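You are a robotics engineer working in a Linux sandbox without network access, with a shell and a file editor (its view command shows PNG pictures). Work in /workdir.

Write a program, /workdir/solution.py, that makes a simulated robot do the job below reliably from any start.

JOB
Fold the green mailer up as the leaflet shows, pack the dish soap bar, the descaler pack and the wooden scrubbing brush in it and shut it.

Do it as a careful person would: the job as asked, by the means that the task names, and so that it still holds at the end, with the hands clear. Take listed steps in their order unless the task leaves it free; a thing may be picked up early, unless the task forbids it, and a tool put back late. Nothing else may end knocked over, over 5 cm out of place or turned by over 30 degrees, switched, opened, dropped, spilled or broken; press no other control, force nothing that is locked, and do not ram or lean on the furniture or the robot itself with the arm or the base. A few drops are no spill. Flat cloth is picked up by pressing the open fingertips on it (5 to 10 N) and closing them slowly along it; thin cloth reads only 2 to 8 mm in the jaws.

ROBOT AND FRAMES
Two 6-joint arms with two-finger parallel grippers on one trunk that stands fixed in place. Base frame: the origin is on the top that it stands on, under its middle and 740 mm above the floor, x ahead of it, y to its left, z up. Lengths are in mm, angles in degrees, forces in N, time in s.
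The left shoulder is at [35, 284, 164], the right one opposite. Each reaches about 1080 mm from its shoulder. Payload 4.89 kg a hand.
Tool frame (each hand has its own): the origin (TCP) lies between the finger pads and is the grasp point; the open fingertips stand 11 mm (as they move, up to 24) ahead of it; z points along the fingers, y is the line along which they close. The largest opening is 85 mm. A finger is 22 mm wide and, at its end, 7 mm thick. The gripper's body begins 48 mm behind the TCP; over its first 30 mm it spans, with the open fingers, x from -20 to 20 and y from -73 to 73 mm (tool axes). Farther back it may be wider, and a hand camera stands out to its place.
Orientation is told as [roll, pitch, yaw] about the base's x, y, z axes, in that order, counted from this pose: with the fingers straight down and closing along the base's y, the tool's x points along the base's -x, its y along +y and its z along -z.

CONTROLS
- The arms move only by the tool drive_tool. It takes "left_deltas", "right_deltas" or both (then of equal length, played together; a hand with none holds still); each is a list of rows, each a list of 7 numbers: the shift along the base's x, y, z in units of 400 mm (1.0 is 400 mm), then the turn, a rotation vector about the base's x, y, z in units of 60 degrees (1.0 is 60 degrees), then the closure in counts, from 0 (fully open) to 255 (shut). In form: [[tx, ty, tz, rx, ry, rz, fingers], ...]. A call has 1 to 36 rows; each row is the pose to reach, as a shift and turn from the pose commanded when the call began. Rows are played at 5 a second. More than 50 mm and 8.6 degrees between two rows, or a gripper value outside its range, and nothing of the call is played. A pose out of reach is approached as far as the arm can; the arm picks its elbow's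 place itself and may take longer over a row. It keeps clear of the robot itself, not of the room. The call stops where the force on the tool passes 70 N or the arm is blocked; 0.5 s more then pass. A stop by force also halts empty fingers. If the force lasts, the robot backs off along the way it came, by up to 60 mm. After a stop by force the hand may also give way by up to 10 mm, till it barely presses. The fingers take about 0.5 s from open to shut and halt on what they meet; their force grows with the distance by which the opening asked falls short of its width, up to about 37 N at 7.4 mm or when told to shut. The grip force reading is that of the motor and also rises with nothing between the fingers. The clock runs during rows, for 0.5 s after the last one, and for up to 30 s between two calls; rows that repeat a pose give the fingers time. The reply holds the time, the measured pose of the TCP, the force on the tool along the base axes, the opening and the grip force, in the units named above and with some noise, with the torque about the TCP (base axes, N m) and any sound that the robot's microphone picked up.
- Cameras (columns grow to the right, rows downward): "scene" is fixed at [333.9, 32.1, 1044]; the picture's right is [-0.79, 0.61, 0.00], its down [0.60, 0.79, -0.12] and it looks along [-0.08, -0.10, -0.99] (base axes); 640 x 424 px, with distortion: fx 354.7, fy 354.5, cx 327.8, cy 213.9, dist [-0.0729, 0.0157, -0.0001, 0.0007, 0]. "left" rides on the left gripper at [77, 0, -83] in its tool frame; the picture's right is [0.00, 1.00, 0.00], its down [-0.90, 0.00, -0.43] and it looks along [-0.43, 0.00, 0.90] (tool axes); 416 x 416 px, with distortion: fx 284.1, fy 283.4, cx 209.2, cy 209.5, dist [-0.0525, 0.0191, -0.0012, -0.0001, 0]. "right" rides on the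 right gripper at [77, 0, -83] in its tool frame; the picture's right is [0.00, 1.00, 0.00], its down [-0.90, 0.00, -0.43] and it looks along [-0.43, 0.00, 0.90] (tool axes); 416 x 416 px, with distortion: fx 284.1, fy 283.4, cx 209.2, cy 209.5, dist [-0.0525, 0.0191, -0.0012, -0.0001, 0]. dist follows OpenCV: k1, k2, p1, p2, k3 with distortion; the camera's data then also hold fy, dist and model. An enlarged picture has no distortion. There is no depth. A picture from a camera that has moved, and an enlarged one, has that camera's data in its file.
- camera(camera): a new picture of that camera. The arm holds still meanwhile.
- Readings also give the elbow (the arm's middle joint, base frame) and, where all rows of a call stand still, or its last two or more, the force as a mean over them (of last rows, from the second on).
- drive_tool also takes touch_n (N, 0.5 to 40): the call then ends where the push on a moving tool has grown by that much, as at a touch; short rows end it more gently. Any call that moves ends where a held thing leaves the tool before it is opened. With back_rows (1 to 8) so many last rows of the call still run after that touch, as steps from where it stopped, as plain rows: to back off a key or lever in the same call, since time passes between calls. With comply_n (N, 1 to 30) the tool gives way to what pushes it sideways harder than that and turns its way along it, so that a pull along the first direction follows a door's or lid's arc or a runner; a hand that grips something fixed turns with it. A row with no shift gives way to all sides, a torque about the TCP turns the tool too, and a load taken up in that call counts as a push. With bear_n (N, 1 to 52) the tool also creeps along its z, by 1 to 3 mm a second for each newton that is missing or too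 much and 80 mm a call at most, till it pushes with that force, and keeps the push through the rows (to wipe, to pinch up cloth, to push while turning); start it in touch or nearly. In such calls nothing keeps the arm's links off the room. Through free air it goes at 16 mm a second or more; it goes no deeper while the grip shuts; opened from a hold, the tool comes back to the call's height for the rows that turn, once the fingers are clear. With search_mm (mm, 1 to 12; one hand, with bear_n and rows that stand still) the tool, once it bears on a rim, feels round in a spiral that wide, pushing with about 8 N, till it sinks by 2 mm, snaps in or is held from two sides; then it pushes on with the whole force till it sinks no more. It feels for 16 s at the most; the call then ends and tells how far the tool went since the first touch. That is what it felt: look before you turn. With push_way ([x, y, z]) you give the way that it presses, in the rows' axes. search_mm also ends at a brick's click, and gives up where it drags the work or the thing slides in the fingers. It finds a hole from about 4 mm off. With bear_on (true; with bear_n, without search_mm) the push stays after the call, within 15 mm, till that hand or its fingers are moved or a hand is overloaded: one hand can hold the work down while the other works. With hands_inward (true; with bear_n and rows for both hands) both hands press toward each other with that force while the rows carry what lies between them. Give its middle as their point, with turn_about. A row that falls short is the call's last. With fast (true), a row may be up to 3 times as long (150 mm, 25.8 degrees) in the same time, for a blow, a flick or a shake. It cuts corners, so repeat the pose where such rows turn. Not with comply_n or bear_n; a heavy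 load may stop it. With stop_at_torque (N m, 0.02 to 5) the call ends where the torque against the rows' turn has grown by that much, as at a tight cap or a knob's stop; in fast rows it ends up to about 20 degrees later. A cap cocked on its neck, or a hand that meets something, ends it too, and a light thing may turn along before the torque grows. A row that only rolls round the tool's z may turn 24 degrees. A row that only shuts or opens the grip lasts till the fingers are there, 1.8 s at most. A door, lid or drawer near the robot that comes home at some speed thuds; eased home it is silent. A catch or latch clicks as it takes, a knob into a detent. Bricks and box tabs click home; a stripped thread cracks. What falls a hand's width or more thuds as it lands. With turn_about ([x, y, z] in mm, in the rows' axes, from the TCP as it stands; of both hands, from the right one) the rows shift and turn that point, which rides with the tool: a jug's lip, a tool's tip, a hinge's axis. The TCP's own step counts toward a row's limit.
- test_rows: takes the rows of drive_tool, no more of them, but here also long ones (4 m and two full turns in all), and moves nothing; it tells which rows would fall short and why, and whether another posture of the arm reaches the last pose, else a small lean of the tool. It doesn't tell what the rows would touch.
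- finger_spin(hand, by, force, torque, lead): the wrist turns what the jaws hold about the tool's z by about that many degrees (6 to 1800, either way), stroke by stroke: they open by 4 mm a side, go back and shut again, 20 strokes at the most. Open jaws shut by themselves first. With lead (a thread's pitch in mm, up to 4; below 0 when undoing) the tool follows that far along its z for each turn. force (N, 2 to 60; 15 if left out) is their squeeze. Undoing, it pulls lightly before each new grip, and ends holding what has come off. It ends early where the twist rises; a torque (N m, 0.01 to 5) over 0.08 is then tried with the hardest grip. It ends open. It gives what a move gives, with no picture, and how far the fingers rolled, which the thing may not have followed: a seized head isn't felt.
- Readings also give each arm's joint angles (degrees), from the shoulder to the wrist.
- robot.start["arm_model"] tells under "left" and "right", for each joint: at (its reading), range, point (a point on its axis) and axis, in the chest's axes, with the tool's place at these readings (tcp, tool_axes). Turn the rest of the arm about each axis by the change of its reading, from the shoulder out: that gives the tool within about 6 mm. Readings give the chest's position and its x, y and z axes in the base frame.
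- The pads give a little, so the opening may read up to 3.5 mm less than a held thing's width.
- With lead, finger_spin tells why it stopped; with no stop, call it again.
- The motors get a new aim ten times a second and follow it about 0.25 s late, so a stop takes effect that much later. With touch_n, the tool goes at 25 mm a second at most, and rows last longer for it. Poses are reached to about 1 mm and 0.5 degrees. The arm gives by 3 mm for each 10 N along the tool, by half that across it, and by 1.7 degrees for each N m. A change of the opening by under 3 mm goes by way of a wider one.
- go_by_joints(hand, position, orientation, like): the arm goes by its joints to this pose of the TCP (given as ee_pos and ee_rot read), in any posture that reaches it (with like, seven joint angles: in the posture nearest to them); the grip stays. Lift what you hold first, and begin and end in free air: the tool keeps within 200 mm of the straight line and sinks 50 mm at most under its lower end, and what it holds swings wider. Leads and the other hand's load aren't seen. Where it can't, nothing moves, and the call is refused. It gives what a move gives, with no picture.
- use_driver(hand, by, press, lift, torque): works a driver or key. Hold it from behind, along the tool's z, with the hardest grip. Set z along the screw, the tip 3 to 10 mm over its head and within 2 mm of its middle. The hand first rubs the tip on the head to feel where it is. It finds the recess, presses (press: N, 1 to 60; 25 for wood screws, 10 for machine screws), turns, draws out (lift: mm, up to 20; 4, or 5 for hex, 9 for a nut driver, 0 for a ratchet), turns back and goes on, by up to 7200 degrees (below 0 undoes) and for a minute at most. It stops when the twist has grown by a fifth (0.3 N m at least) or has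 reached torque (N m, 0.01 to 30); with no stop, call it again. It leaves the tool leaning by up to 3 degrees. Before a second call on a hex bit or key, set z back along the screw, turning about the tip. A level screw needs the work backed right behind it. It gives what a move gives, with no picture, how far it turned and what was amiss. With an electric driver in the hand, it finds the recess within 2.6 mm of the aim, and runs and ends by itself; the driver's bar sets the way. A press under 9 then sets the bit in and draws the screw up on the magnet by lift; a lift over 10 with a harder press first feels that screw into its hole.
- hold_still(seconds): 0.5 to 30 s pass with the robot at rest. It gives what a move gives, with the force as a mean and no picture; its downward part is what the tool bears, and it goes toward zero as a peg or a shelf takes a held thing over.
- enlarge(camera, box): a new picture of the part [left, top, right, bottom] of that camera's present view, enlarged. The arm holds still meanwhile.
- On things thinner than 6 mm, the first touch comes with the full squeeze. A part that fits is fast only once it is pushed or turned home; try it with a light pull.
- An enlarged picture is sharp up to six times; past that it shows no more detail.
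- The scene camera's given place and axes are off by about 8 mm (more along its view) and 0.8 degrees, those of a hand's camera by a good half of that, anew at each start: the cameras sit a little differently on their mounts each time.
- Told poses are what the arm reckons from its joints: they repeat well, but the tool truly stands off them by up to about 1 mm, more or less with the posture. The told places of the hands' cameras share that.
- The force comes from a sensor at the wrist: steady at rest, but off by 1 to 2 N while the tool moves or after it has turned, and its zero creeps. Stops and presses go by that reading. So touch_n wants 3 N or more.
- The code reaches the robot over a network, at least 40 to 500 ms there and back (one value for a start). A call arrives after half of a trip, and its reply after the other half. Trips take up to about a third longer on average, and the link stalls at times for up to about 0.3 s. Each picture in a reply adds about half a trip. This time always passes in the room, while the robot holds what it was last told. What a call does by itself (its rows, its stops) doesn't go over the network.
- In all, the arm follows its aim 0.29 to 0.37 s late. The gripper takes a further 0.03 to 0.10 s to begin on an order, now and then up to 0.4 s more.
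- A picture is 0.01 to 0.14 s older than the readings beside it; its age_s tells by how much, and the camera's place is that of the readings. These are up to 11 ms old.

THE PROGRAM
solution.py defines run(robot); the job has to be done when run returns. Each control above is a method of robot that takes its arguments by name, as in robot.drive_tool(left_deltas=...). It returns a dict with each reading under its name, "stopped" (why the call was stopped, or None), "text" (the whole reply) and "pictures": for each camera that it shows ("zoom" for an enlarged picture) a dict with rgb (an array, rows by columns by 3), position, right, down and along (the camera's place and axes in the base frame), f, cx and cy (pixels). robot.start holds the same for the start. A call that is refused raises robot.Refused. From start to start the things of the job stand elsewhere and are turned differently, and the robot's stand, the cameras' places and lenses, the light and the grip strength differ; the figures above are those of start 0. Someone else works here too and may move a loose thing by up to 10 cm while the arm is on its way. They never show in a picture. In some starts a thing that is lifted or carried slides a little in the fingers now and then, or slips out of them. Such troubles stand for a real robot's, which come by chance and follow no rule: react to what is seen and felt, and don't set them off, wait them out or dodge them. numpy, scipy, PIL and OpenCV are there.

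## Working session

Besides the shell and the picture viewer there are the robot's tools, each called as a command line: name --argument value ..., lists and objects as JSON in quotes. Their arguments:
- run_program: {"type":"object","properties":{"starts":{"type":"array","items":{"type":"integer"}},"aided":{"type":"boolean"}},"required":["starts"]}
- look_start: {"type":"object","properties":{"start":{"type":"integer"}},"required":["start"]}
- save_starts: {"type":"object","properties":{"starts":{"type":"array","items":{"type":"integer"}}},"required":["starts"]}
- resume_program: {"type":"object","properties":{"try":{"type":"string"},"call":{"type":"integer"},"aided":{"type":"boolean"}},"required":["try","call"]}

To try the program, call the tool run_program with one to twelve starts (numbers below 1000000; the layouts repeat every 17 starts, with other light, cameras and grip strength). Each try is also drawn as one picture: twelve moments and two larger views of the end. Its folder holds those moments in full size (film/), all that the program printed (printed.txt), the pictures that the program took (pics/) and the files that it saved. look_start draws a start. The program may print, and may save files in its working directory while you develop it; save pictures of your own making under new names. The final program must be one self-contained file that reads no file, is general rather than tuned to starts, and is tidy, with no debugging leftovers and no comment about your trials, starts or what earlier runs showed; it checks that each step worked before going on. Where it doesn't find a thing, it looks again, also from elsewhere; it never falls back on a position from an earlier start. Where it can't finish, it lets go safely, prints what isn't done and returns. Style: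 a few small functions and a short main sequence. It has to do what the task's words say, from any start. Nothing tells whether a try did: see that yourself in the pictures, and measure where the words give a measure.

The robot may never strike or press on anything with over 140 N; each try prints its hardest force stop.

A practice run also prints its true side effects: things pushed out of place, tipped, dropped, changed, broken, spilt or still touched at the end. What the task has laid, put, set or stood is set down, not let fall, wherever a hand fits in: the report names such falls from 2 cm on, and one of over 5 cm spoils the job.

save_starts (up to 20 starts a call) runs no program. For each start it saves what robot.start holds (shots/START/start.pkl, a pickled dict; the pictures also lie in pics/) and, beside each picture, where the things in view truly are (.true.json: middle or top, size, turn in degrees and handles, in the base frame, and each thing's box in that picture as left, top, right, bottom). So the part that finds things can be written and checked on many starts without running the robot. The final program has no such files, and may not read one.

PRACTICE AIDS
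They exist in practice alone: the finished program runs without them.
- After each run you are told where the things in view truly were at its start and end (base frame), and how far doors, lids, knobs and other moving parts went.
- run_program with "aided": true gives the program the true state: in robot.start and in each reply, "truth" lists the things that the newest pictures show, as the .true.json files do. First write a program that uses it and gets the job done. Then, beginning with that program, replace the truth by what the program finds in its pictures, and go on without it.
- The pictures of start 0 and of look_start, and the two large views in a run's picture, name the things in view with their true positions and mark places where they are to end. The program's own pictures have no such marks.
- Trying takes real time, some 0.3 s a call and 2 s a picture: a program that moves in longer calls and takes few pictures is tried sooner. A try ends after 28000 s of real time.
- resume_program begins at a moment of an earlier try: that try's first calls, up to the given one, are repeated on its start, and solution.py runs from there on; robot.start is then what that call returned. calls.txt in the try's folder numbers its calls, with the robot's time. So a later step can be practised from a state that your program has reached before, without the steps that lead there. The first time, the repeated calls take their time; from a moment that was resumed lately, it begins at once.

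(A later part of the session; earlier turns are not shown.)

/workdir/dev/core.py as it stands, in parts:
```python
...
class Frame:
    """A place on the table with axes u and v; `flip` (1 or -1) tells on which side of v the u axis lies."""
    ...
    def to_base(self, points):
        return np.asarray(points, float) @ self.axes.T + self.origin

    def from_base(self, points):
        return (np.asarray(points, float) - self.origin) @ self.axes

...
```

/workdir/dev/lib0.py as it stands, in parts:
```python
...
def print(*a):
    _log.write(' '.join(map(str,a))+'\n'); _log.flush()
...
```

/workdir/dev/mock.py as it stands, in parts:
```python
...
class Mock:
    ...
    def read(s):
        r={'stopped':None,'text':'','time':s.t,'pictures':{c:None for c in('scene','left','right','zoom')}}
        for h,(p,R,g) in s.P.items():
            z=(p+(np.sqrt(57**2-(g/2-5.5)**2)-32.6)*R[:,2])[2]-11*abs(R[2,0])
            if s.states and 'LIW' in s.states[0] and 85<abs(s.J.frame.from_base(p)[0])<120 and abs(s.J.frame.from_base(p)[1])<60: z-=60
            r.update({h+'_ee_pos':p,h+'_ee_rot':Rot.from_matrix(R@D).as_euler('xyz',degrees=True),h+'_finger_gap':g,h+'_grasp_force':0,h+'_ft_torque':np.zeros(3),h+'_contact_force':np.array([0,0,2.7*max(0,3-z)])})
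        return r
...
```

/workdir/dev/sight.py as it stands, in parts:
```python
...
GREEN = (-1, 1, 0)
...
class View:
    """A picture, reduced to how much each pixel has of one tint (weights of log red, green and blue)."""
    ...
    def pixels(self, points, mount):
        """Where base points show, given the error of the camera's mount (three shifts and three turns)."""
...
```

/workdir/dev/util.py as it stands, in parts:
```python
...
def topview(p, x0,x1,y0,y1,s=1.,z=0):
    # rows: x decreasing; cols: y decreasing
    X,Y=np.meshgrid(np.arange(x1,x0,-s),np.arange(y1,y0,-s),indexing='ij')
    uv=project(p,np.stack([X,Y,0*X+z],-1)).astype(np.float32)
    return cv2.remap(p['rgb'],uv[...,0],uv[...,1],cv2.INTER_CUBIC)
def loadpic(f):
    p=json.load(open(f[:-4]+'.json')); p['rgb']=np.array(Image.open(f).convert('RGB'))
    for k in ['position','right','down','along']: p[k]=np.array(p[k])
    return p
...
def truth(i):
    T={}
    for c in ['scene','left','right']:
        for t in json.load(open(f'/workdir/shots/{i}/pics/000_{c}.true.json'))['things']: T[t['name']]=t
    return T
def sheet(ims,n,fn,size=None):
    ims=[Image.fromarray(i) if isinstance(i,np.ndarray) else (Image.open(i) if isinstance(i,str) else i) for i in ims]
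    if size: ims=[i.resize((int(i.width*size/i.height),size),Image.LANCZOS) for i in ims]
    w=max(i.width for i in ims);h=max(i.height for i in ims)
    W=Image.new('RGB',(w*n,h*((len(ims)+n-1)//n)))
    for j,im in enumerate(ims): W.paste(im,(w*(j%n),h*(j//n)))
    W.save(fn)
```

run_program --starts '[16,4,2,0]' --aided true

```text
start 16: the program ran to its end; ended at 704 s after 234 calls; force stops 0; side effects: none; picture: runs/029_start16/film.png
truly, at the start (base frame, mm): green mailer middle [273.0, -128.0, 2.0], turned 81.0 degrees; dish soap bar middle [120.0, 227.0, 18.0], turned -86.0 degrees; green mailer inside top [269.0, -127.0, 3.0], turned 81.0 degrees; descaler pack middle [264.0, 228.0, 18.0], turned -91.0 degrees; wooden scrubbing brush middle [192.0, 227.0, 19.0], turned -92.0 degrees; green mailer right front ear middle [380.0, -22.0, 2.0], turned to -0.0 degrees (shut 90.0, open 0.0); green mailer front wall middle [362.0, -142.0, 2.0], turned to 0.0 degrees (shut 90.0, open 0.0); green mailer right outer wall middle [293.0, 1.0, 2.0], turned to -0.0 degrees (shut 90.0, open 0.0); green mailer right wall top middle [299.0, 35.0, 2.0], turned to 0.0 degrees (shut 90.0, open 0.0); green mailer right inner wall middle [304.0, 69.0, 2.0], turned to 0.0 degrees (shut 90.0, open 0.0); green mailer left front ear middle [342.0, -262.0, 2.0], turned to -0.0 degrees (shut 90.0, open 0.0)
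truly, at the end (base frame, mm): wooden scrubbing brush middle [182.0, 228.0, 19.0], turned -93.0 degrees; green mailer left wall top middle [229.0, -192.0, 64.0], turned to 93.1 degrees (shut 90.0, open 0.0); green mailer left outer wall middle [229.0, -195.0, 33.0], turned to 89.6 degrees (shut 90.0, open 0.0); green mailer left lid wing middle [229.0, -182.0, 39.0], turned to 93.6 degrees (shut 90.0, open 0.0); green mailer left inner wall middle [229.0, -188.0, 33.0], turned to 86.2 degrees (shut 90.0, open 0.0); green mailer right wall top middle [233.0, -2.0, 64.0], turned to 93.3 degrees (shut 90.0, open 0.0); green mailer front wall middle [291.0, -98.0, 33.0], turned to 89.0 degrees (shut 90.0, open 0.0); green mailer tuck flap middle [288.0, -98.0, 32.0], turned to 88.5 degrees (shut 90.0, open 0.0); green mailer lid middle [231.0, -97.0, 62.0], turned to 91.1 degrees (shut 90.0, open 0.0); bread board middle [182.0, 228.0, 5.0], turned -90.0 degrees; green mailer right outer wall middle [234.0, 2.0, 33.0], turned to 89.6 degrees (shut 90.0, open 0.0); green mailer right inner wall middle [233.0, -6.0, 33.0], turned to 86.0 degrees (shut 90.0, open 0.0); green mailer right lid wing middle [233.0, -12.0, 39.0], turned to 94.8 degrees (shut 90.0, open 0.0); green mailer back wall middle [173.0, -96.0, 33.0], turned to 91.2 degrees (shut 90.0, open 0.0)
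truly, parts that move: green mailer right front ear turns from 90 (shut) to 0 (open) degrees: -0 at the start, -19.3 to 160.2 on the way, 89.5 at the end; green mailer front wall turns from 90 (shut) to 0 (open) degrees: 0 at the start, 0 to 143.4 on the way, 89 at the end; green mailer right outer wall turns from 90 (shut) to 0 (open) degrees: -0 at the start, -0.2 to 90.4 on the way, 89.6 at the end; green mailer right wall top turns from 90 (shut) to 0 (open) degrees: 0 at the start, 0 to 98 on the way, 93.3 at the end; green mailer right inner wall turns from 90 (shut) to 0 (open) degrees: 0 at the start, 0 to 101.6 on the way, 86 at the end; green mailer left front ear turns from 90 (shut) to 0 (open) degrees: -0 at the start, -19.3 to 162 on the way, 89.5 at the end; green mailer left wall top turns from 90 (shut) to 0 (open) degrees: 0 at the start, 0 to 98.8 on the way, 93.1 at the end; green mailer left inner wall turns from 90 (shut) to 0 (open) degrees: 0 at the start, 0 to 109.5 on the way, 86.2 at the end

start 4: the program ran to its end; ended at 35 s after 14 calls; force stops 1, the hardest at 70 N; side effects: parcel is still touched; parcel front is still touched; picture: runs/029_start4/film.png
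truly, at the start (base frame, mm): green mailer middle [96.0, -198.0, 2.0], turned 57.0 degrees; dish soap bar middle [207.0, 333.0, 18.0], turned -165.0 degrees; green mailer inside top [92.0, -195.0, 3.0], turned 57.0 degrees; descaler pack middle [237.0, 191.0, 18.0], turned -170.0 degrees; wooden scrubbing brush middle [222.0, 262.0, 19.0], turned -171.0 degrees
truly, at the end (base frame, mm): green mailer middle [87.0, -193.0, 3.0], turned 58.0 degrees; dish soap bar middle [207.0, 333.0, 18.0], turned -165.0 degrees; green mailer inside top [84.0, -191.0, 4.0], turned 58.0 degrees; descaler pack middle [237.0, 191.0, 18.0], turned -170.0 degrees; wooden scrubbing brush middle [222.0, 262.0, 19.0], turned -171.0 degrees; green mailer right outer wall middle [156.0, -83.0, 3.0], turned to 0.0 degrees (shut 90.0, open 0.0); green mailer right front ear middle [224.0, -136.0, 18.0], turned to 0.0 degrees (shut 90.0, open 0.0); green mailer front wall middle [161.0, -239.0, 18.0], turned to 25.9 degrees (shut 90.0, open 0.0); green mailer right back ear middle [75.0, -43.0, 2.0], turned to 0.1 degrees (shut 90.0, open 0.0); green mailer right wall top middle [174.0, -53.0, 3.0], turned to -0.0 degrees (shut 90.0, open 0.0); green mailer back wall middle [10.0, -145.0, 2.0], turned to 1.3 degrees (shut 90.0, open 0.0); green mailer right inner wall middle [192.0, -24.0, 3.0], turned to -0.0 degrees (shut 90.0, open 0.0); green mailer right lid wing middle [-7.0, -4.0, 2.0], turned to 0.0 degrees (shut 90.0, open 0.0); green mailer lid middle [-65.0, -98.0, 2.0], turned to 0.0 degrees (shut 90.0, open 0.0); green mailer left outer wall middle [18.0, -304.0, 3.0], turned to 0.3 degrees (shut 90.0, open 0.0); green mailer left back ear middle [-53.0, -249.0, 2.0], turned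 to 0.3 degrees (shut 90.0, open 0.0)
truly, parts that move: green mailer right outer wall turns from 90 (shut) to 0 (open) degrees: -0 at the start, -0 to -0 on the way, 0 at the end; green mailer right back ear turns from 90 (shut) to 0 (open) degrees: 0 at the start, 0 to 0.1 on the way, 0.1 at the end; green mailer right wall top turns from 90 (shut) to 0 (open) degrees: 0 at the start, 0 to 0 on the way, -0 at the end; green mailer right inner wall turns from 90 (shut) to 0 (open) degrees: 0 at the start, 0 to 0 on the way, -0 at the end; green mailer back wall turns from 90 (shut) to 0 (open) degrees: -0 at the start, -0 to 1.3 on the way, 1.3 at the end; green mailer right front ear turns from 90 (shut) to 0 (open) degrees: -0 at the start, -0 to -0 on the way, 0 at the end; green mailer front wall turns from 90 (shut) to 0 (open) degrees: 0 at the start, 0 to 25.9 on the way, 25.9 at the end; green mailer lid turns from 90 (shut) to 0 (open) degrees: -0 at the start, -0 to -0 on the way, 0 at the end
not done: bring it within reach the flap did not come up

start 2: the program ran to its end; ended at 704 s after 248 calls; force stops 0; side effects: none; picture: runs/029_start2/film.png
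truly, at the start (base frame, mm): green mailer middle [18.0, 212.0, 2.0], turned -70.0 degrees; dish soap bar middle [136.0, -255.0, 18.0], turned -64.0 degrees; green mailer inside top [22.0, 213.0, 3.0], turned -70.0 degrees; descaler pack middle [269.0, -199.0, 18.0], turned -69.0 degrees; wooden scrubbing brush middle [202.0, -227.0, 19.0], turned -70.0 degrees; mailer leaflet middle [511.0, 52.0, 133.0], turned -107.0 degrees; green mailer tuck flap middle [267.0, 302.0, 2.0], turned to -0.0 degrees (shut 90.0, open 0.0); green mailer lid middle [187.0, 273.0, 2.0], turned to -0.0 degrees (shut 90.0, open 0.0)
truly, at the end (base frame, mm): green mailer right wall top middle [231.0, 192.0, 64.0], turned to 93.2 degrees (shut 90.0, open 0.0); mailer leaflet middle [522.0, 49.0, 133.0], turned -107.0 degrees; green mailer left wall top middle [234.0, 2.0, 65.0], turned to 90.5 degrees (shut 90.0, open 0.0); bread board middle [207.0, -228.0, 5.0], turned -66.0 degrees; green mailer front wall middle [292.0, 98.0, 33.0], turned to 88.9 degrees (shut 90.0, open 0.0); green mailer lid middle [232.0, 97.0, 62.0], turned to 90.8 degrees (shut 90.0, open 0.0); green mailer left outer wall middle [234.0, -2.0, 33.0], turned to 89.6 degrees (shut 90.0, open 0.0)
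truly, parts that move: green mailer tuck flap turns from 90 (shut) to 0 (open) degrees: -0 at the start, -29.3 to 107.1 on the way, 88.8 at the end; green mailer lid turns from 90 (shut) to 0 (open) degrees: -0 at the start, -8.1 to 90.8 on the way, 90.8 at the end; green mailer back wall turns from 90 (shut) to 0 (open) degrees: -0 at the start, -0.1 to 139.2 on the way, 91.2 at the end; green mailer right wall top turns from 90 (shut) to 0 (open) degrees: 0 at the start, 0 to 97.9 on the way, 93.2 at the end; green mailer right inner wall turns from 90 (shut) to 0 (open) degrees: 0 at the start, 0 to 102.7 on the way, 86.2 at the end; green mailer right front ear turns from 90 (shut) to 0 (open) degrees: -0 at the start, -18.1 to 161.7 on the way, 89.5 at the end; green mailer front wall turns from 90 (shut) to 0 (open) degrees: 0 at the start, 0 to 142.9 on the way, 88.9 at the end; green mailer left outer wall turns from 90 (shut) to 0 (open) degrees: -0 at the start, -0.2 to 90.4 on the way, 89.6 at the end

start 0: the program ran to its end; ended at 701 s after 246 calls; force stops 0; side effects: none; picture: runs/029_start0/film.png
truly, at the start (base frame, mm): green mailer middle [260.0, -187.0, 2.0], turned 123.0 degrees; dish soap bar middle [246.0, 117.0, 18.0], turned -16.0 degrees; green mailer inside top [257.0, -189.0, 3.0], turned 123.0 degrees; descaler pack middle [293.0, 253.0, 18.0], turned -21.0 degrees; wooden scrubbing brush middle [269.0, 185.0, 19.0], turned -22.0 degrees; green mailer left front ear middle [402.0, -239.0, 2.0], turned to -0.0 degrees (shut 90.0, open 0.0); green mailer front wall middle [336.0, -137.0, 2.0], turned to 0.0 degrees (shut 90.0, open 0.0); green mailer left wall top middle [351.0, -324.0, 2.0], turned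 to 0.0 degrees (shut 90.0, open 0.0); green mailer left outer wall middle [332.0, -295.0, 2.0], turned to -0.0 degrees (shut 90.0, open 0.0); green mailer left inner wall middle [370.0, -353.0, 2.0], turned to 0.0 degrees (shut 90.0, open 0.0); bread board middle [269.0, 185.0, 5.0], turned -19.0 degrees; green mailer right front ear middle [268.0, -37.0, 2.0], turned to -0.0 degrees (shut 90.0, open 0.0); green mailer left back ear middle [253.0, -337.0, 2.0], turned to 0.0 degrees (shut 90.0, open 0.0)
truly, at the end (base frame, mm): green mailer middle [230.0, -98.0, 2.0], turned 89.0 degrees; bread board middle [266.0, 173.0, 5.0], turned -19.0 degrees; green mailer left wall top middle [228.0, -193.0, 64.0], turned to 93.0 degrees (shut 90.0, open 0.0); green mailer left outer wall middle [228.0, -196.0, 33.0], turned to 89.6 degrees (shut 90.0, open 0.0); green mailer left lid wing middle [228.0, -182.0, 39.0], turned to 95.6 degrees (shut 90.0, open 0.0); green mailer left inner wall middle [228.0, -189.0, 33.0], turned to 86.3 degrees (shut 90.0, open 0.0); green mailer right wall top middle [233.0, -2.0, 64.0], turned to 92.5 degrees (shut 90.0, open 0.0); green mailer front wall middle [290.0, -99.0, 33.0], turned to 89.1 degrees (shut 90.0, open 0.0); green mailer tuck flap middle [287.0, -99.0, 32.0], turned to 88.5 degrees (shut 90.0, open 0.0); green mailer lid middle [230.0, -98.0, 62.0], turned to 91.1 degrees (shut 90.0, open 0.0); green mailer right outer wall middle [233.0, 1.0, 33.0], turned to 89.6 degrees (shut 90.0, open 0.0); green mailer right inner wall middle [232.0, -6.0, 33.0], turned to 86.9 degrees (shut 90.0, open 0.0); green mailer right lid wing middle [232.0, -13.0, 39.0], turned to 95.2 degrees (shut 90.0, open 0.0); green mailer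 back wall middle [172.0, -96.0, 33.0], turned to 91.2 degrees (shut 90.0, open 0.0)
truly, parts that move: green mailer left front ear turns from 90 (shut) to 0 (open) degrees: -0 at the start, -18.9 to 162.3 on the way, 89.5 at the end; green mailer front wall turns from 90 (shut) to 0 (open) degrees: 0 at the start, 0 to 143.2 on the way, 89.1 at the end; green mailer left wall top turns from 90 (shut) to 0 (open) degrees: 0 at the start, 0 to 97.4 on the way, 93 at the end; green mailer left outer wall turns from 90 (shut) to 0 (open) degrees: -0 at the start, -0 to 90.5 on the way, 89.6 at the end; green mailer left inner wall turns from 90 (shut) to 0 (open) degrees: 0 at the start, 0 to 103.7 on the way, 86.3 at the end; green mailer right front ear turns from 90 (shut) to 0 (open) degrees: -0 at the start, -18.9 to 160.5 on the way, 89.5 at the end; green mailer left back ear turns from 90 (shut) to 0 (open) degrees: 0 at the start, -1.2 to 159.5 on the way, 89.5 at the end; green mailer back wall turns from 90 (shut) to 0 (open) degrees: -0 at the start, -0.1 to 138.9 on the way, 91.2 at the end
```

View /workdir/runs/029_start16/film.png

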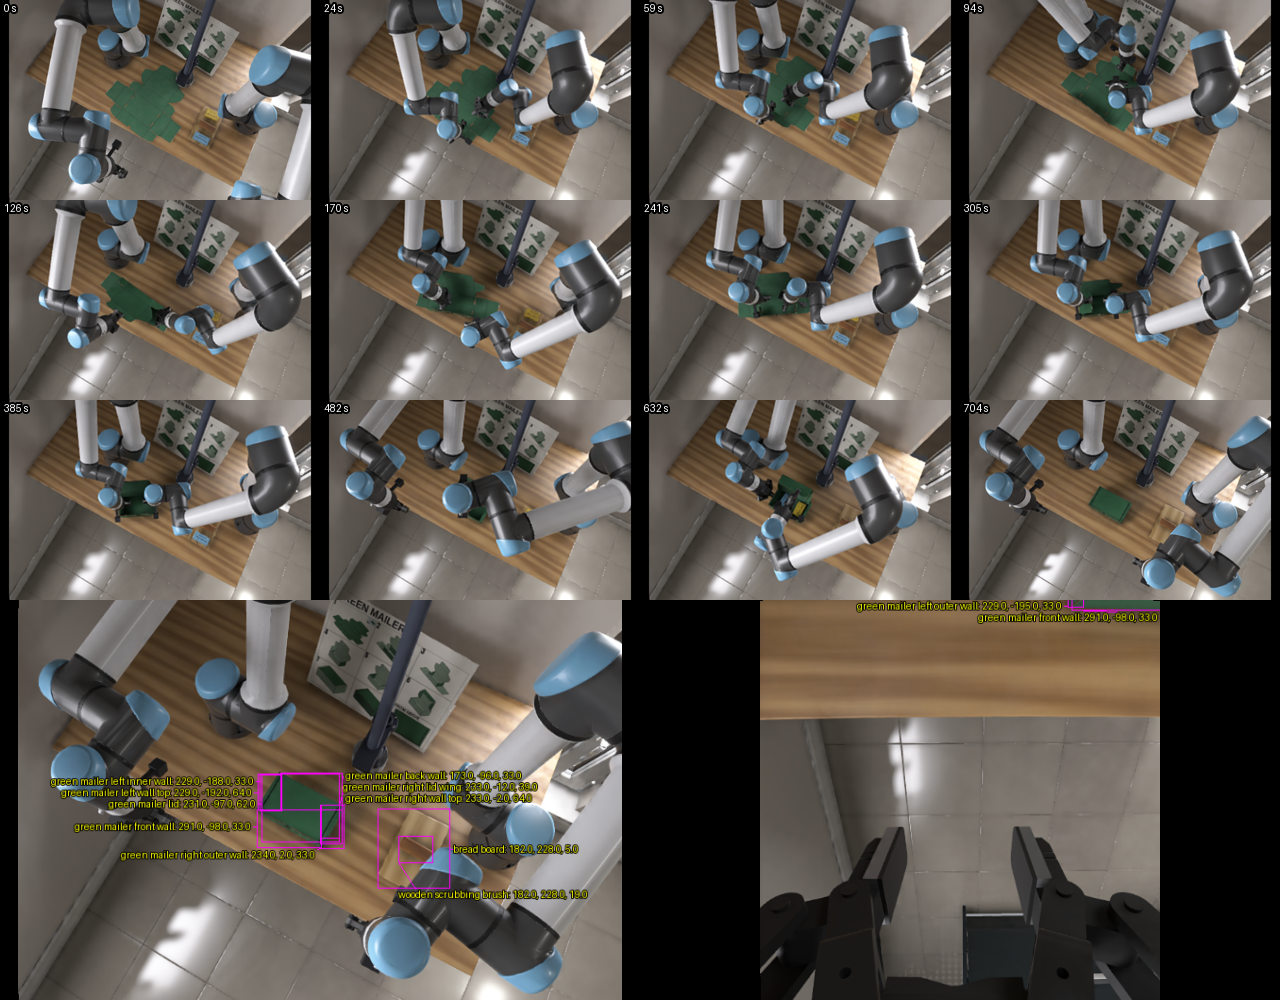

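```bash
cd /workdir; cat last.sh; for s in 16 0 2; do echo "--- $s"; grep -E "SEE|==|FAIL|leant|heard|stop" runs/029_start$s/log.txt | cut -c1-150 | sed -E 's/ +/ /g' | grep -E "SEE|==|FAIL" | tr '\n' ';' | sed 's/;==/\n==/g; s/SEE //g; s/mailer /M/g'; echo; done; cat runs/029_start4/log.txt | cut -c1-300
```

```text
#!/bin/bash
ls -d /workdir/runs/* | tail -${1:-1} | head -1
--- 16
== 0 find the M@0; M0,111 [ 272,7 -126,6] 171,0 err [-1,4 -0,6] 0,0 [0,73, 1,19, -3,51, 0,09, 0,2, 0,05]
== 1 bring it within reach @7; M0,134 [ 235,6 -183, ] 171,4 err [-0,9 -0,5] 0,4 
== 2 fold up the front wall @19
== 3 fold up the back wall @25
== 4 turn in the far ears @39; M0,141 [ 254,2 -167,8] 196,6 err [-1,3 -0,4] -0,4 ; M0,149 [ 255,3 -168,1] 196,7 err [-0,8 0,5] -0,3 
== 5 turn in the near ears @53; M0,145 [ 254,6 -159,7] 212,8 err [-1,2 0,4] -0,2 ; M0,148 [ 255,2 -159,9] 213,0 err [-0,8 0,7] -0,0 
== 6 roll in the near side wall @68; M0,147 [ 254,7 -159,7] 213,1 err [-1,3 0,5] 0,1 ; M0,104 [ 253,9 -160,5] 212,4 err [-3,5 -2,7] -0,6 
== 7 roll in the far side wall @103; M0,150 [ 255,5 -161, ] 212,4 err [-1,6 -4,3] 0,4 
== 8 fold the near wing @131; M0,139 [ 248,8 -145,8] 229,5 err [-1,6 -7,7] -0,5 
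== 9 fold the far wing @142; M0,137 [222,5 -96,2] 177,4 err [-1,4 -7,6] -0,6 
== 10 pack the descaler pack @154; pack 0,316 [263,5 229,1] 89,1 err [ 0,5 -1,1] 0,1 ; pack 0,348 [263,3 229,4] 88,7 err [ 0,7 -1,4] -0,3 ; M0,138 [ 220,1 -111,2] 178,7 err [-1,6 -8, ] -1,3 ; pack 0,271 [ 218,7 -147,2] 174,1 err [-0,7 -1,3] 0,1 
== 11 pack the dish soap bar @171; bar 0,349 [111, 228,1] 92,1 err [-1, -1,1] -0,9 ; bar 0,413 [109, 229,2] 93,1 err [ 0,9 -2,2] 0,1 ; M0,135 [ 219,8 -111,5] 178,9 err [-1,4 -8,2] -1,1 ; bar 0,182 [220,6 -58,7] 15,7 err [2,6 0,7] 13,7 
== 12 pack the wooden scrubbing brush @188; brush 0,282 [221,1 -65,4] 176,4 err [290,3 57,6] -0,6 ; brush 0,256 [221,2 -59,4] 164,7 err [266,9 113,5] -12,3 
== 13 fold the tuck flap @192
== 14 shut the lid @203; M0,150 [223,9 -95,5] 178,6 err [-1,3 -7,1] -0,4 
== end;
--- 0
== 0 find the M@0; M0,119 [ 260,4 -186,3] 213,5 err [-0,4 0,7] 0,5 [3,94, -2,26, -0,22, -0,29, 0,08, -0,02]
== 1 bring it within reach @7; M0,131 [ 235,2 -182,9] 171,8 err [-0,1 0,2] -0,2 
== 2 fold up the front wall @20
== 3 fold up the back wall @26
== 4 turn in the far ears @40; M0,145 [ 253,4 -167,8] 196,9 err [-0,3 -0,5] -0,1 ; M0,144 [ 254,5 -167,5] 197,0 err [-0,6 -0,3] 0,0 
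== 5 turn in the near ears @54; M0,143 [ 254,7 -159,9] 212,9 err [-0,2 -0,2] -0,1 ; M0,147 [ 255, -160,3] 212,9 err [-0,6 0,4] -0,1 
== 6 roll in the near side wall @69; M0,144 [ 254,8 -160,3] 213,1 err [-0,7 0,2] 0,1 ; M0,109 [ 252,9 -162,3] 211,4 err [-3, -1,8] -0,6 
== 7 roll in the far side wall @104; M0,146 [ 253,9 -159,2] 211,4 err [-0,6 -3,3] 0,4 
== 8 fold the near wing @132; M0,137 [ 249,7 -144,6] 229,9 err [ 0,3 -7, ] -0,1 
== 9 fold the far wing @143; M0,131 [223,5 -96,5] 178,1 err [-0,3 -6,5] -0,9 
== 10 pack the descaler pack @155; pack 0,309 [292,2 253,4] 159,1 err [-0, -0,9] 0,1 ; pack 0,368 [292,3 253,5] 159,0 err [-0,2 -0,8] -0,0 ; M0,135 [ 219,7 -130,6] 181,8 err [-0,6 -6,3] -0,2 ; M0,147 [ 219,2 -130,3] 181,4 err [-0,9 -6,8] -0,6 ; pack 0,253 [ 217,9 -146,9] 174,0 err [-1,1 -0,2] -1,0 
== 11 pack the dish soap bar @174; bar 0,301 [243,5 114,8] 163,8 err [-1,6 -0,9] -0,2 ; bar 0,465 [243,8 114, ] 164,1 err [-0,9 -0,5] 0,1 ; M0,131 [ 218,3 -137,6] 182,9 err [-0,8 -6,7] -0,1 ; bar 0,435 [ 215,3 -105,5] -1,2 err [ 0,5 -0,3] 1,8 
== 12 pack the wooden scrubbing brush @189; brush 0,137 [270,7 186,9] 158,0 err [-1,1 0,3] -0,0 ; brush 0,157 [269,8 186,8] 157,9 err [-0,7 -0,5] -0,1 ; M0,137 [ 214,9 -149,1] 185,8 err [-0,6 -7, ] -0,2 ; brush 0,201 [ 216,7 -141,3] 2,8 err [-1,4 -0,6] -0,2 
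== 13 fold the tuck flap @204
== 14 shut the lid @215; M0,150 [224, -97,] 178,8 err [-0,9 -6, ] -0,2 
== end;
--- 2
== 0 find the M@0; M0,102 [ 18, 211,8] 19,5 err [0,2 0, ] -0,5 [-0,55, -1,08, -4,6, -0,23, -0,1, -0,31]
== 1 bring it within reach @7; M0,146 [271,2 183,9] -170,4 err [-0,2 0,2] -0,4 
== 2 fold up the front wall @20
== 3 fold up the back wall @30
== 4 turn in the far ears @40; M0,143 [254,5 166,6] -196,8 err [-1,4 -0, ] -0,8 ; M0,145 [255,5 167, ] -196,9 err [-0,8 0,8] 0,1 
== 5 turn in the near ears @54; M0,147 [255,5 160,7] -213,0 err [-0,5 -0,3] 0,0 ; M0,148 [255,4 160,4] -213,0 err [-0,9 -0,2] 0,0 
== 6 roll in the near side wall @69; M0,147 [255,3 160,5] -213,2 err [-0,8 -0,3] -0,2 ; M0,107 [252, 161,2] -211,4 err [-5,8 -2,3] 0,6 
== 7 roll in the far side wall @104; M0,149 [252,2 158,6] -211,6 err [-0,1 -3,3] -0,6 
== 8 fold the near wing @133; M0,142 [249,6 146, ] -229,8 err [ 0,6 -6,1] -0,8 
== 9 fold the far wing @144; M0,131 [224,5 96,1] -178,7 err [ 0,2 -6,5] -0,7 
== 10 pack the descaler pack @156; pack 0,279 [ 268,3 -198,9] 110,7 err [ 0,6 -0,3] -0,3 ; pack 0,327 [ 267,7 -198,1] 111,1 err [ 0,9 -1,3] 0,1 ; M0,132 [220,9 132,6] -183,0 err [ 1,3 -6,2] -1,0 ; M0,143 [220,4 132, ] -182,9 err [ 0,6 -6,6] -0,9 ; pack 0,255 [219,4 146,9] 3,2 err [-0,2 -0,4] -1,8 
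== 11 pack the dish soap bar @175; bar 0,313 [ 136,6 -254,9] 115,4 err [ 0,3 -0,3] -0,6 ; bar 0,412 [ 136,5 -254,7] 115,8 err [ 0,4 -0,5] -0,2 ; M0,128 [219,8 135,7] -183,5 err [ 0,3 -6,2] -0,5 ; bar 0,244 [216,4 104,6] 0,3 err [-1,4 0,6] -1,7 
== 12 pack the wooden scrubbing brush @191; brush 0,133 [ 197,6 -231,9] 109,4 err [-0,6 0,1] -0,6 ; brush 0,132 [ 196,9 -232,2] 109,4 err [0,2 0,2] -0,6 ; M0,134 [219,3 157,8] -186,7 err [-0, -6,7] -0,7 ; brush 0,160 [218, 128,1] 19,7 err [-8,1 3,9] 23,7 
== 13 fold the tuck flap @207
== 14 shut the lid @218; M0,150 [226,2 96,6] -179,2 err [-0,3 -6,8] -0,2 
== end;
== 0 find the mailer @0
#1 t0 find_blank scene |
#2 t7 fly<view L e[-0.1 0.4 -0.4] g85.3 F[ 2.2 -1.5 -4.1] R e[-0.6 0.4 -0.3] g50.0 F[-0.2 0.3 -0.5] |
#3 t0 view<find_blank left |
#4 t12 fly<view L e[-0.2 0.4 -0.1] g85.3 F[ 2.1 -0.8 -2.5] R e[-0.6 0.4 -0.3] g50.0 F[-0.3 -0.3 -0.1] |
#5 t0 view<find_blank left |
#6 t16 fly<view L e[-0.1 0.4 -0.1] g85.3 F[0.4 0.9 0.3] R e[-0.6 0.3 -0.3] g50.0 F[ 0.1 0. -0.8] |
#7 t0 view<find_blank left |
  SEE mailer 0,078 [  95,4 -196,5] 146,3 err [-0,9 -1,4] -0,7 [-5,61, 3,02, -1,63, -0,38, -0,06, 0,02]
== 1 bring it within reach @7
#8 t24 fly<hold_down L e[ 0.2 -0. -0.2] g0.0 F[ 0.2 -2.4 -2.7] R e[-0.4 0.4 0.8] g50.0 F[-0.4 0.4 -0.3] |
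#9 t25 hold_down<stand_up L e[ 0.3 0.4 13.8] g0.0 F[ 2.2 0.7 31.6] R e[-0.3 0.5 0.5] g50.0 F[ 0.1 0.9 -0.4] |
#10 t27 stand_up<bring L F[ 2.6 2. 32.1] R e[ 0.1 -5.7 0.8] g52.9 F[ -2.7 -18.4 -1. ] |
#11 t30 stand_up<bring L F[ 2.6 2.7 32. ] R e[-0.1 -0.2 -0.1] g50.0 F[-0. 0.2 -0.8] | FW10
#12 t32 stand_up<bring L F[ 2.1 2.6 32.1] R e[-0.4 0.3 -0.1] g50.0 F[0.7 0.8 0. ] |
#13 t34 stand_up<bring L F[ 2.2 2.1 32. ] R e[-0.2 -3.6 1.3] g51.8 F[ -1.6 -12.5 2.7] | FW21
#14 t35 stand_up<bring L F[ 0.9 -1.1 0.3] R e[ -0.1 -30.3 -18.3] g32.8 F[-0.8 -1.7 -1. ] | mailer[87,-193,3],58,1 FW26 ['stopped in row 5 (left hand): the force on the tool passed its limit at 70 N (the readings are from after the stop); the commanded pose is now the measured one']
  FAIL the flap did not come up
```

```bash
cd /workdir/dev; cat util.py | head -50; ls ../runs/029_start4/film ../runs/029_start4/pics; cat > t1.py <<'E'
import util,numpy as np
exec(open('core.py').read())
for i in list(range(17))+[33,50,67,84,101]:
    T=util.truth(i); t=T['green mailer']; flip=1 if t['centre'][1]<0 else -1
    F=Frame(t['centre'],t['yaw']+90,flip); b=F.from_base([60,-420*flip,0]); m=F.from_base([0,0,0])
    ear=np.array([(-149.5,v) for v in range(-104,-55,4)]+[(-125,-118)])
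    print(i,np.round(t['centre'][:2]),round(t['yaw']),'base',np.round(b[:2]),'ear dist',round(np.linalg.norm(ear-b[:2],axis=1).min()),'mast',np.round(m[:2]))
E
python t1.py
```

```text
import numpy as np, cv2, json, pickle
from PIL import Image
def project(p, P):
    P=np.asarray(P,float)-np.asarray(p['position'])
    z=P@np.asarray(p['along']); x=P@np.asarray(p['right'])/z; y=P@np.asarray(p['down'])/z
    if p.get('dist') is not None:
        k1,k2,p1,p2,k3=p['dist']; r=x*x+y*y; g=1+k1*r+k2*r*r+k3*r**3
        x,y=x*g+2*p1*x*y+p2*(r+2*x*x), y*g+p1*(r+2*y*y)+2*p2*x*y
    return np.stack([p['f']*x+p['cx'], p.get('fy',p['f'])*y+p['cy']],-1)
def topview(p, x0,x1,y0,y1,s=1.,z=0):
    # rows: x decreasing; cols: y decreasing
    X,Y=np.meshgrid(np.arange(x1,x0,-s),np.arange(y1,y0,-s),indexing='ij')
    uv=project(p,np.stack([X,Y,0*X+z],-1)).astype(np.float32)
    return cv2.remap(p['rgb'],uv[...,0],uv[...,1],cv2.INTER_CUBIC)
def loadpic(f):
    p=json.load(open(f[:-4]+'.json')); p['rgb']=np.array(Image.open(f).convert('RGB'))
    for k in ['position','right','down','along']: p[k]=np.array(p[k])
    return p
def start(i): return pickle.load(open(f'/workdir/shots/{i}/start.pkl','rb'))
def truth(i):
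    T={}
    for c in ['scene','left','right']:
        for t in json.load(open(f'/workdir/shots/{i}/pics/000_{c}.true.json'))['things']: T[t['name']]=t
    return T
def sheet(ims,n,fn,size=None):
    ims=[Image.fromarray(i) if isinstance(i,np.ndarray) else (Image.open(i) if isinstance(i,str) else i) for i in ims]
    if size: ims=[i.resize((int(i.width*size/i.height),size),Image.LANCZOS) for i in ims]
    w=max(i.width for i in ims);h=max(i.height for i in ims)
    W=Image.new('RGB',(w*n,h*((len(ims)+n-1)//n)))
    for j,im in enumerate(ims): W.paste(im,(w*(j%n),h*(j//n)))
    W.save(fn)
../runs/029_start4/film:
00_0s.png
01_0s.png
02_0s.png
03_7s.png
04_16s.png
05_16s.png
06_24s.png
07_24s.png
08_30s.png
09_35s.png
10_35s.png
11_35s.png

../runs/029_start4/pics:
000_left.json
000_left.png
000_right.json
000_right.png
000_scene.json
000_scene.png
001_scene.json
001_scene.png
004_left.json
004_left.png
006_left.json
006_left.png
009_left.json
009_left.png
0 [ 260. -187.] 123 base [-86. 295.] ear dist 356 mast [298. 116.]
1 [ 309. -147.] 57 base [-365.   60.] ear dist 244 mast [-45. 339.]
2 [ 18. 212.] -70 base [181. 111.] ear dist 370 mast [-193.  -89.]
3 [ 292. -204.] 115 base [-98. 302.] ear dist 361 mast [308. 178.]
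4 [  96. -198.] 57 base [-206.  -91.] ear dist 56 mast [114. 188.]
5 [ 240. -248.] 99 base [-142.  205.] ear dist 261 mast [282. 198.]
6 [ 179. -128.] 124 base [-176.  262.] ear dist 319 mast [206.  77.]
7 [ 278. -245.] 114 base [-71. 270.] ear dist 336 mast [337. 154.]
8 [ 274. -239.] 70 base [-243.  139.] ear dist 217 mast [131. 339.]
9 [ 177. -123.] 128 base [-162.  275.] ear dist 331 mast [206.  64.]
10 [ 276. -243.] 88 base [-184.  210.] ear dist 268 mast [233. 284.]
11 [180. -98.] 111 base [-258.  227.] ear dist 303 mast [156. 133.]
12 [ 218. -169.] 56 base [-296.   -9.] ear dist 154 mast [ 18. 275.]
13 [ 231. -191.] 62 base [-282.   43.] ear dist 166 mast [ 60. 294.]
14 [ 279. -209.] 55 base [-298.   58.] ear dist 188 mast [ 11. 348.]
15 [146. 243.] -110 base [ 137. -141.] ear dist 263 mast [-278.  -54.]
16 [ 273. -128.] 81 base [-322.  165.] ear dist 280 mast [ 84. 290.]
33 [ 273. -128.] 81 base [-322.  165.] ear dist 280 mast [ 84. 290.]
50 [ 273. -128.] 81 base [-322.  165.] ear dist 280 mast [ 84. 290.]
67 [ 273. -128.] 81 base [-322.  165.] ear dist 280 mast [ 84. 290.]
84 [ 273. -128.] 81 base [-322.  165.] ear dist 280 mast [ 84. 290.]
101 [ 273. -128.] 81 base [-322.  165.] ear dist 280 mast [ 84. 290.]
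```

View /workdir/runs/029_start4/film.png

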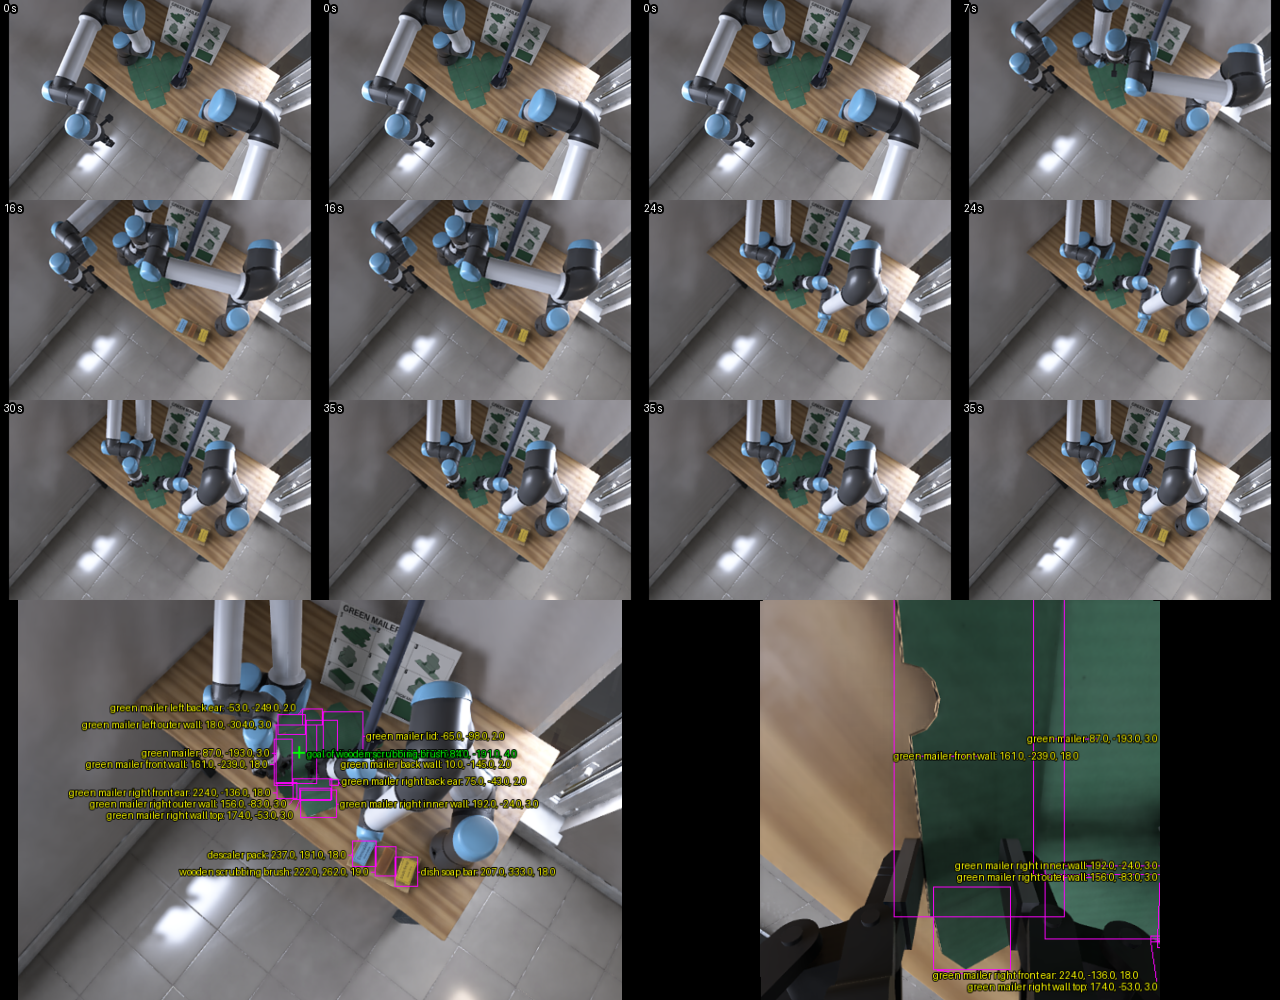

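```bash
cd /workdir/dev; python -c "
import util,glob
util.sheet(['../runs/029_start4/pics/%s_left.png'%n for n in ('004','006','009')],3,'a.png',500)"; ls ../runs/029_start0/pics | grep png | tr '\n' ' '
```

```text
000_left.png 000_right.png 000_scene.png 001_scene.png 004_left.png 006_left.png 009_left.png 027_left.png 063_left.png 075_left.png 081_left.png 094_left.png 100_left.png 134_left.png 165_left.png 178_left.png 191_left.png 194_left.png 196_left.png 210_left.png 213_left.png 215_left.png 217_left.png 229_left.png 231_left.png 233_left.png 245_left.png 286_left.png 290_scene.png 
```

View /workdir/dev/a.png

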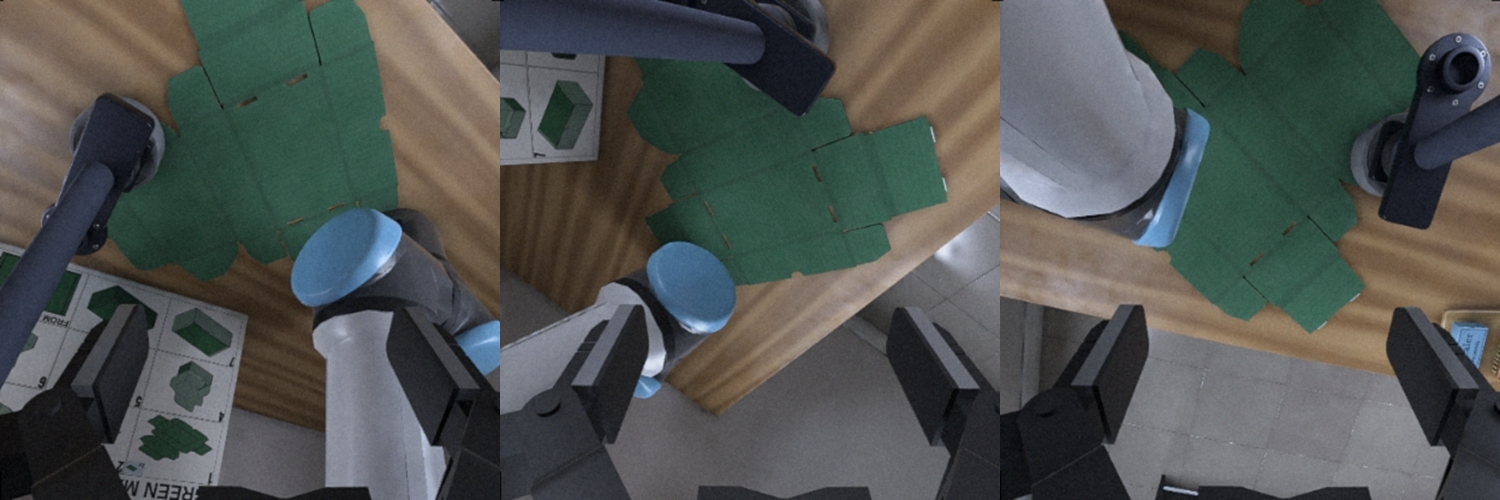

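```bash
cd /workdir/dev; cat > t1.py <<'E'
import util,numpy as np,cv2
for k,t in util.truth(4).items():
    if 'mailer ' not in k or 'leaf' in k: print(k,{a:b for a,b in t.items() if a not in('name','box')})
ims=[]
for f in ('004_left','006_left','001_scene'):
    p=util.loadpic(f'../runs/029_start4/pics/{f}.png'); im=util.topview(p,-400,450,-550,150,1.5)
    for x in range(-400,450,100): cv2.line(im,(0,int((450-x)/1.5)),(999,int((450-x)/1.5)),(255,255,0)); cv2.putText(im,str(x),(0,int((450-x)/1.5)),0,.4,(255,255,255))
    for y in range(-500,150,100): cv2.line(im,(int((150-y)/1.5),0),(int((150-y)/1.5),999),(255,255,0))
    ims.append(im)
util.sheet(ims,3,'a.png')
E
python t1.py
```

```text
green mailer {'centre': [96.0, -198.0, 2.0], 'size': [196.0, 118.0, 3.0], 'yaw': 57.0, 'tilt': 0, 'foot_top_z': [0.0, 3.0]}
dish soap bar {'centre': [207.0, 333.0, 18.0], 'size': [76.0, 46.0, 18.0], 'yaw': -165.0, 'tilt': 0, 'foot_top_z': [9.0, 27.0]}
descaler pack {'centre': [237.0, 191.0, 18.0], 'size': [84.0, 42.0, 17.0], 'yaw': -170.0, 'tilt': 0, 'foot_top_z': [9.0, 26.0]}
wooden scrubbing brush {'centre': [222.0, 262.0, 19.0], 'size': [88.0, 36.0, 19.0], 'yaw': -171.0, 'tilt': 0, 'foot_top_z': [9.0, 28.0]}
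```

View /workdir/dev/a.png

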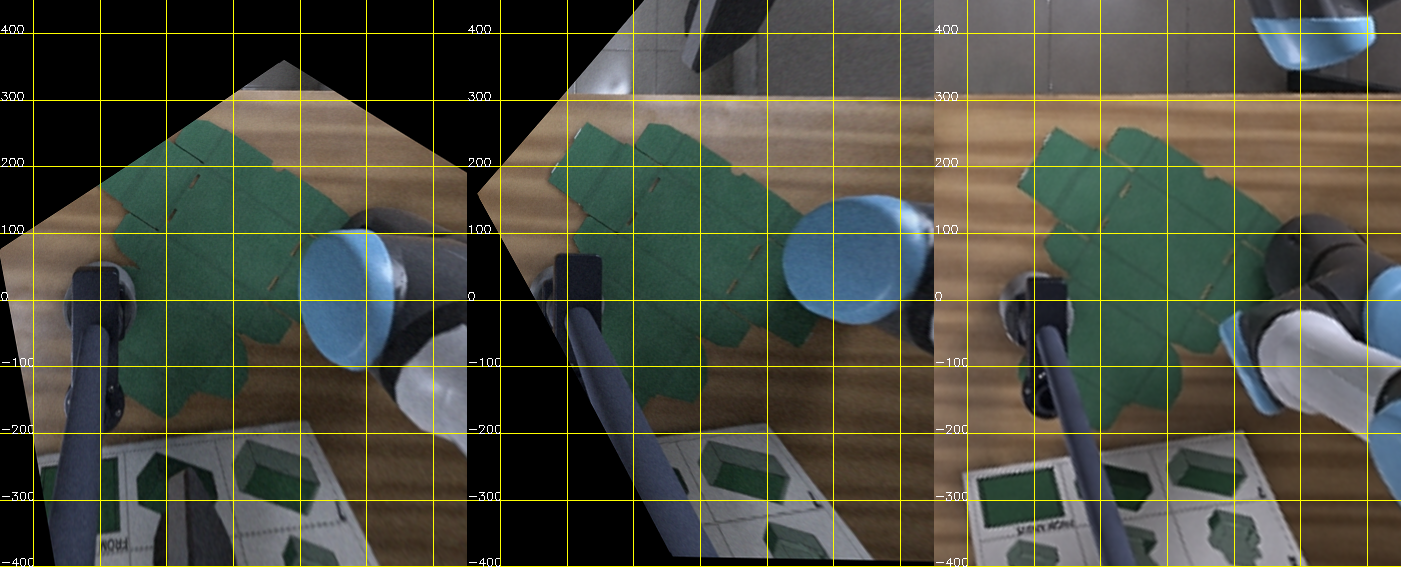

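```bash
cd /workdir/dev; cat > t2.py <<'E'
import util,numpy as np,cv2,json,sys
exec(open('core.py').read()+open('sight.py').read())
ims=[]
for f,c,yaw in (('134_left',(256,-163.9),122),('165_left',(257,-158),121),('191_left',(230,-97),89),('245_left',(221.9,-149),96)):
    p=util.loadpic(f'../runs/029_start0/pics/{f}.png'); F=Frame(c,yaw+90,1); m=np.array([3.94,-2.26,-.22,-.29,.08,-.02]); V=View(p,GREEN,m)
    print(F.from_base(p['position']))
    im=cv2.resize(np.uint8(255*(p['rgb']/255)**.7),None,fx=4,fy=4,interpolation=cv2.INTER_CUBIC)
    pts=[(u,-60.25,64) for u in range(-95,96,10)]+[(s*99.5,v,66) for s in(1,-1) for v in range(-58,59,10)]
    for P,col in((pts,(255,0,0)),([(u,-60.25,0) for u in range(-95,96,20)],(0,0,255))):
        px=V.pixels(F.to_base(P),m)
        for r,cc in px.T: cv2.circle(im,(int(cc*4+2),int(r*4+2)),1,col,-1)
    r,cc=(V.pixels(F.to_base((0,0,40)),m)*4).astype(int); ims.append(im[r-260:r+260,cc-190:cc+190])
util.sheet(ims,4,'a.png')
E
python t2.py
```

```text
[  4.51698623 -14.85014597 436.1       ]
[ -0.87999089  -8.45432529 436.5       ]
[  1.84583524 -14.06992865 437.2       ]
[ 12.24995023 -11.64425693 437.2       ]
```

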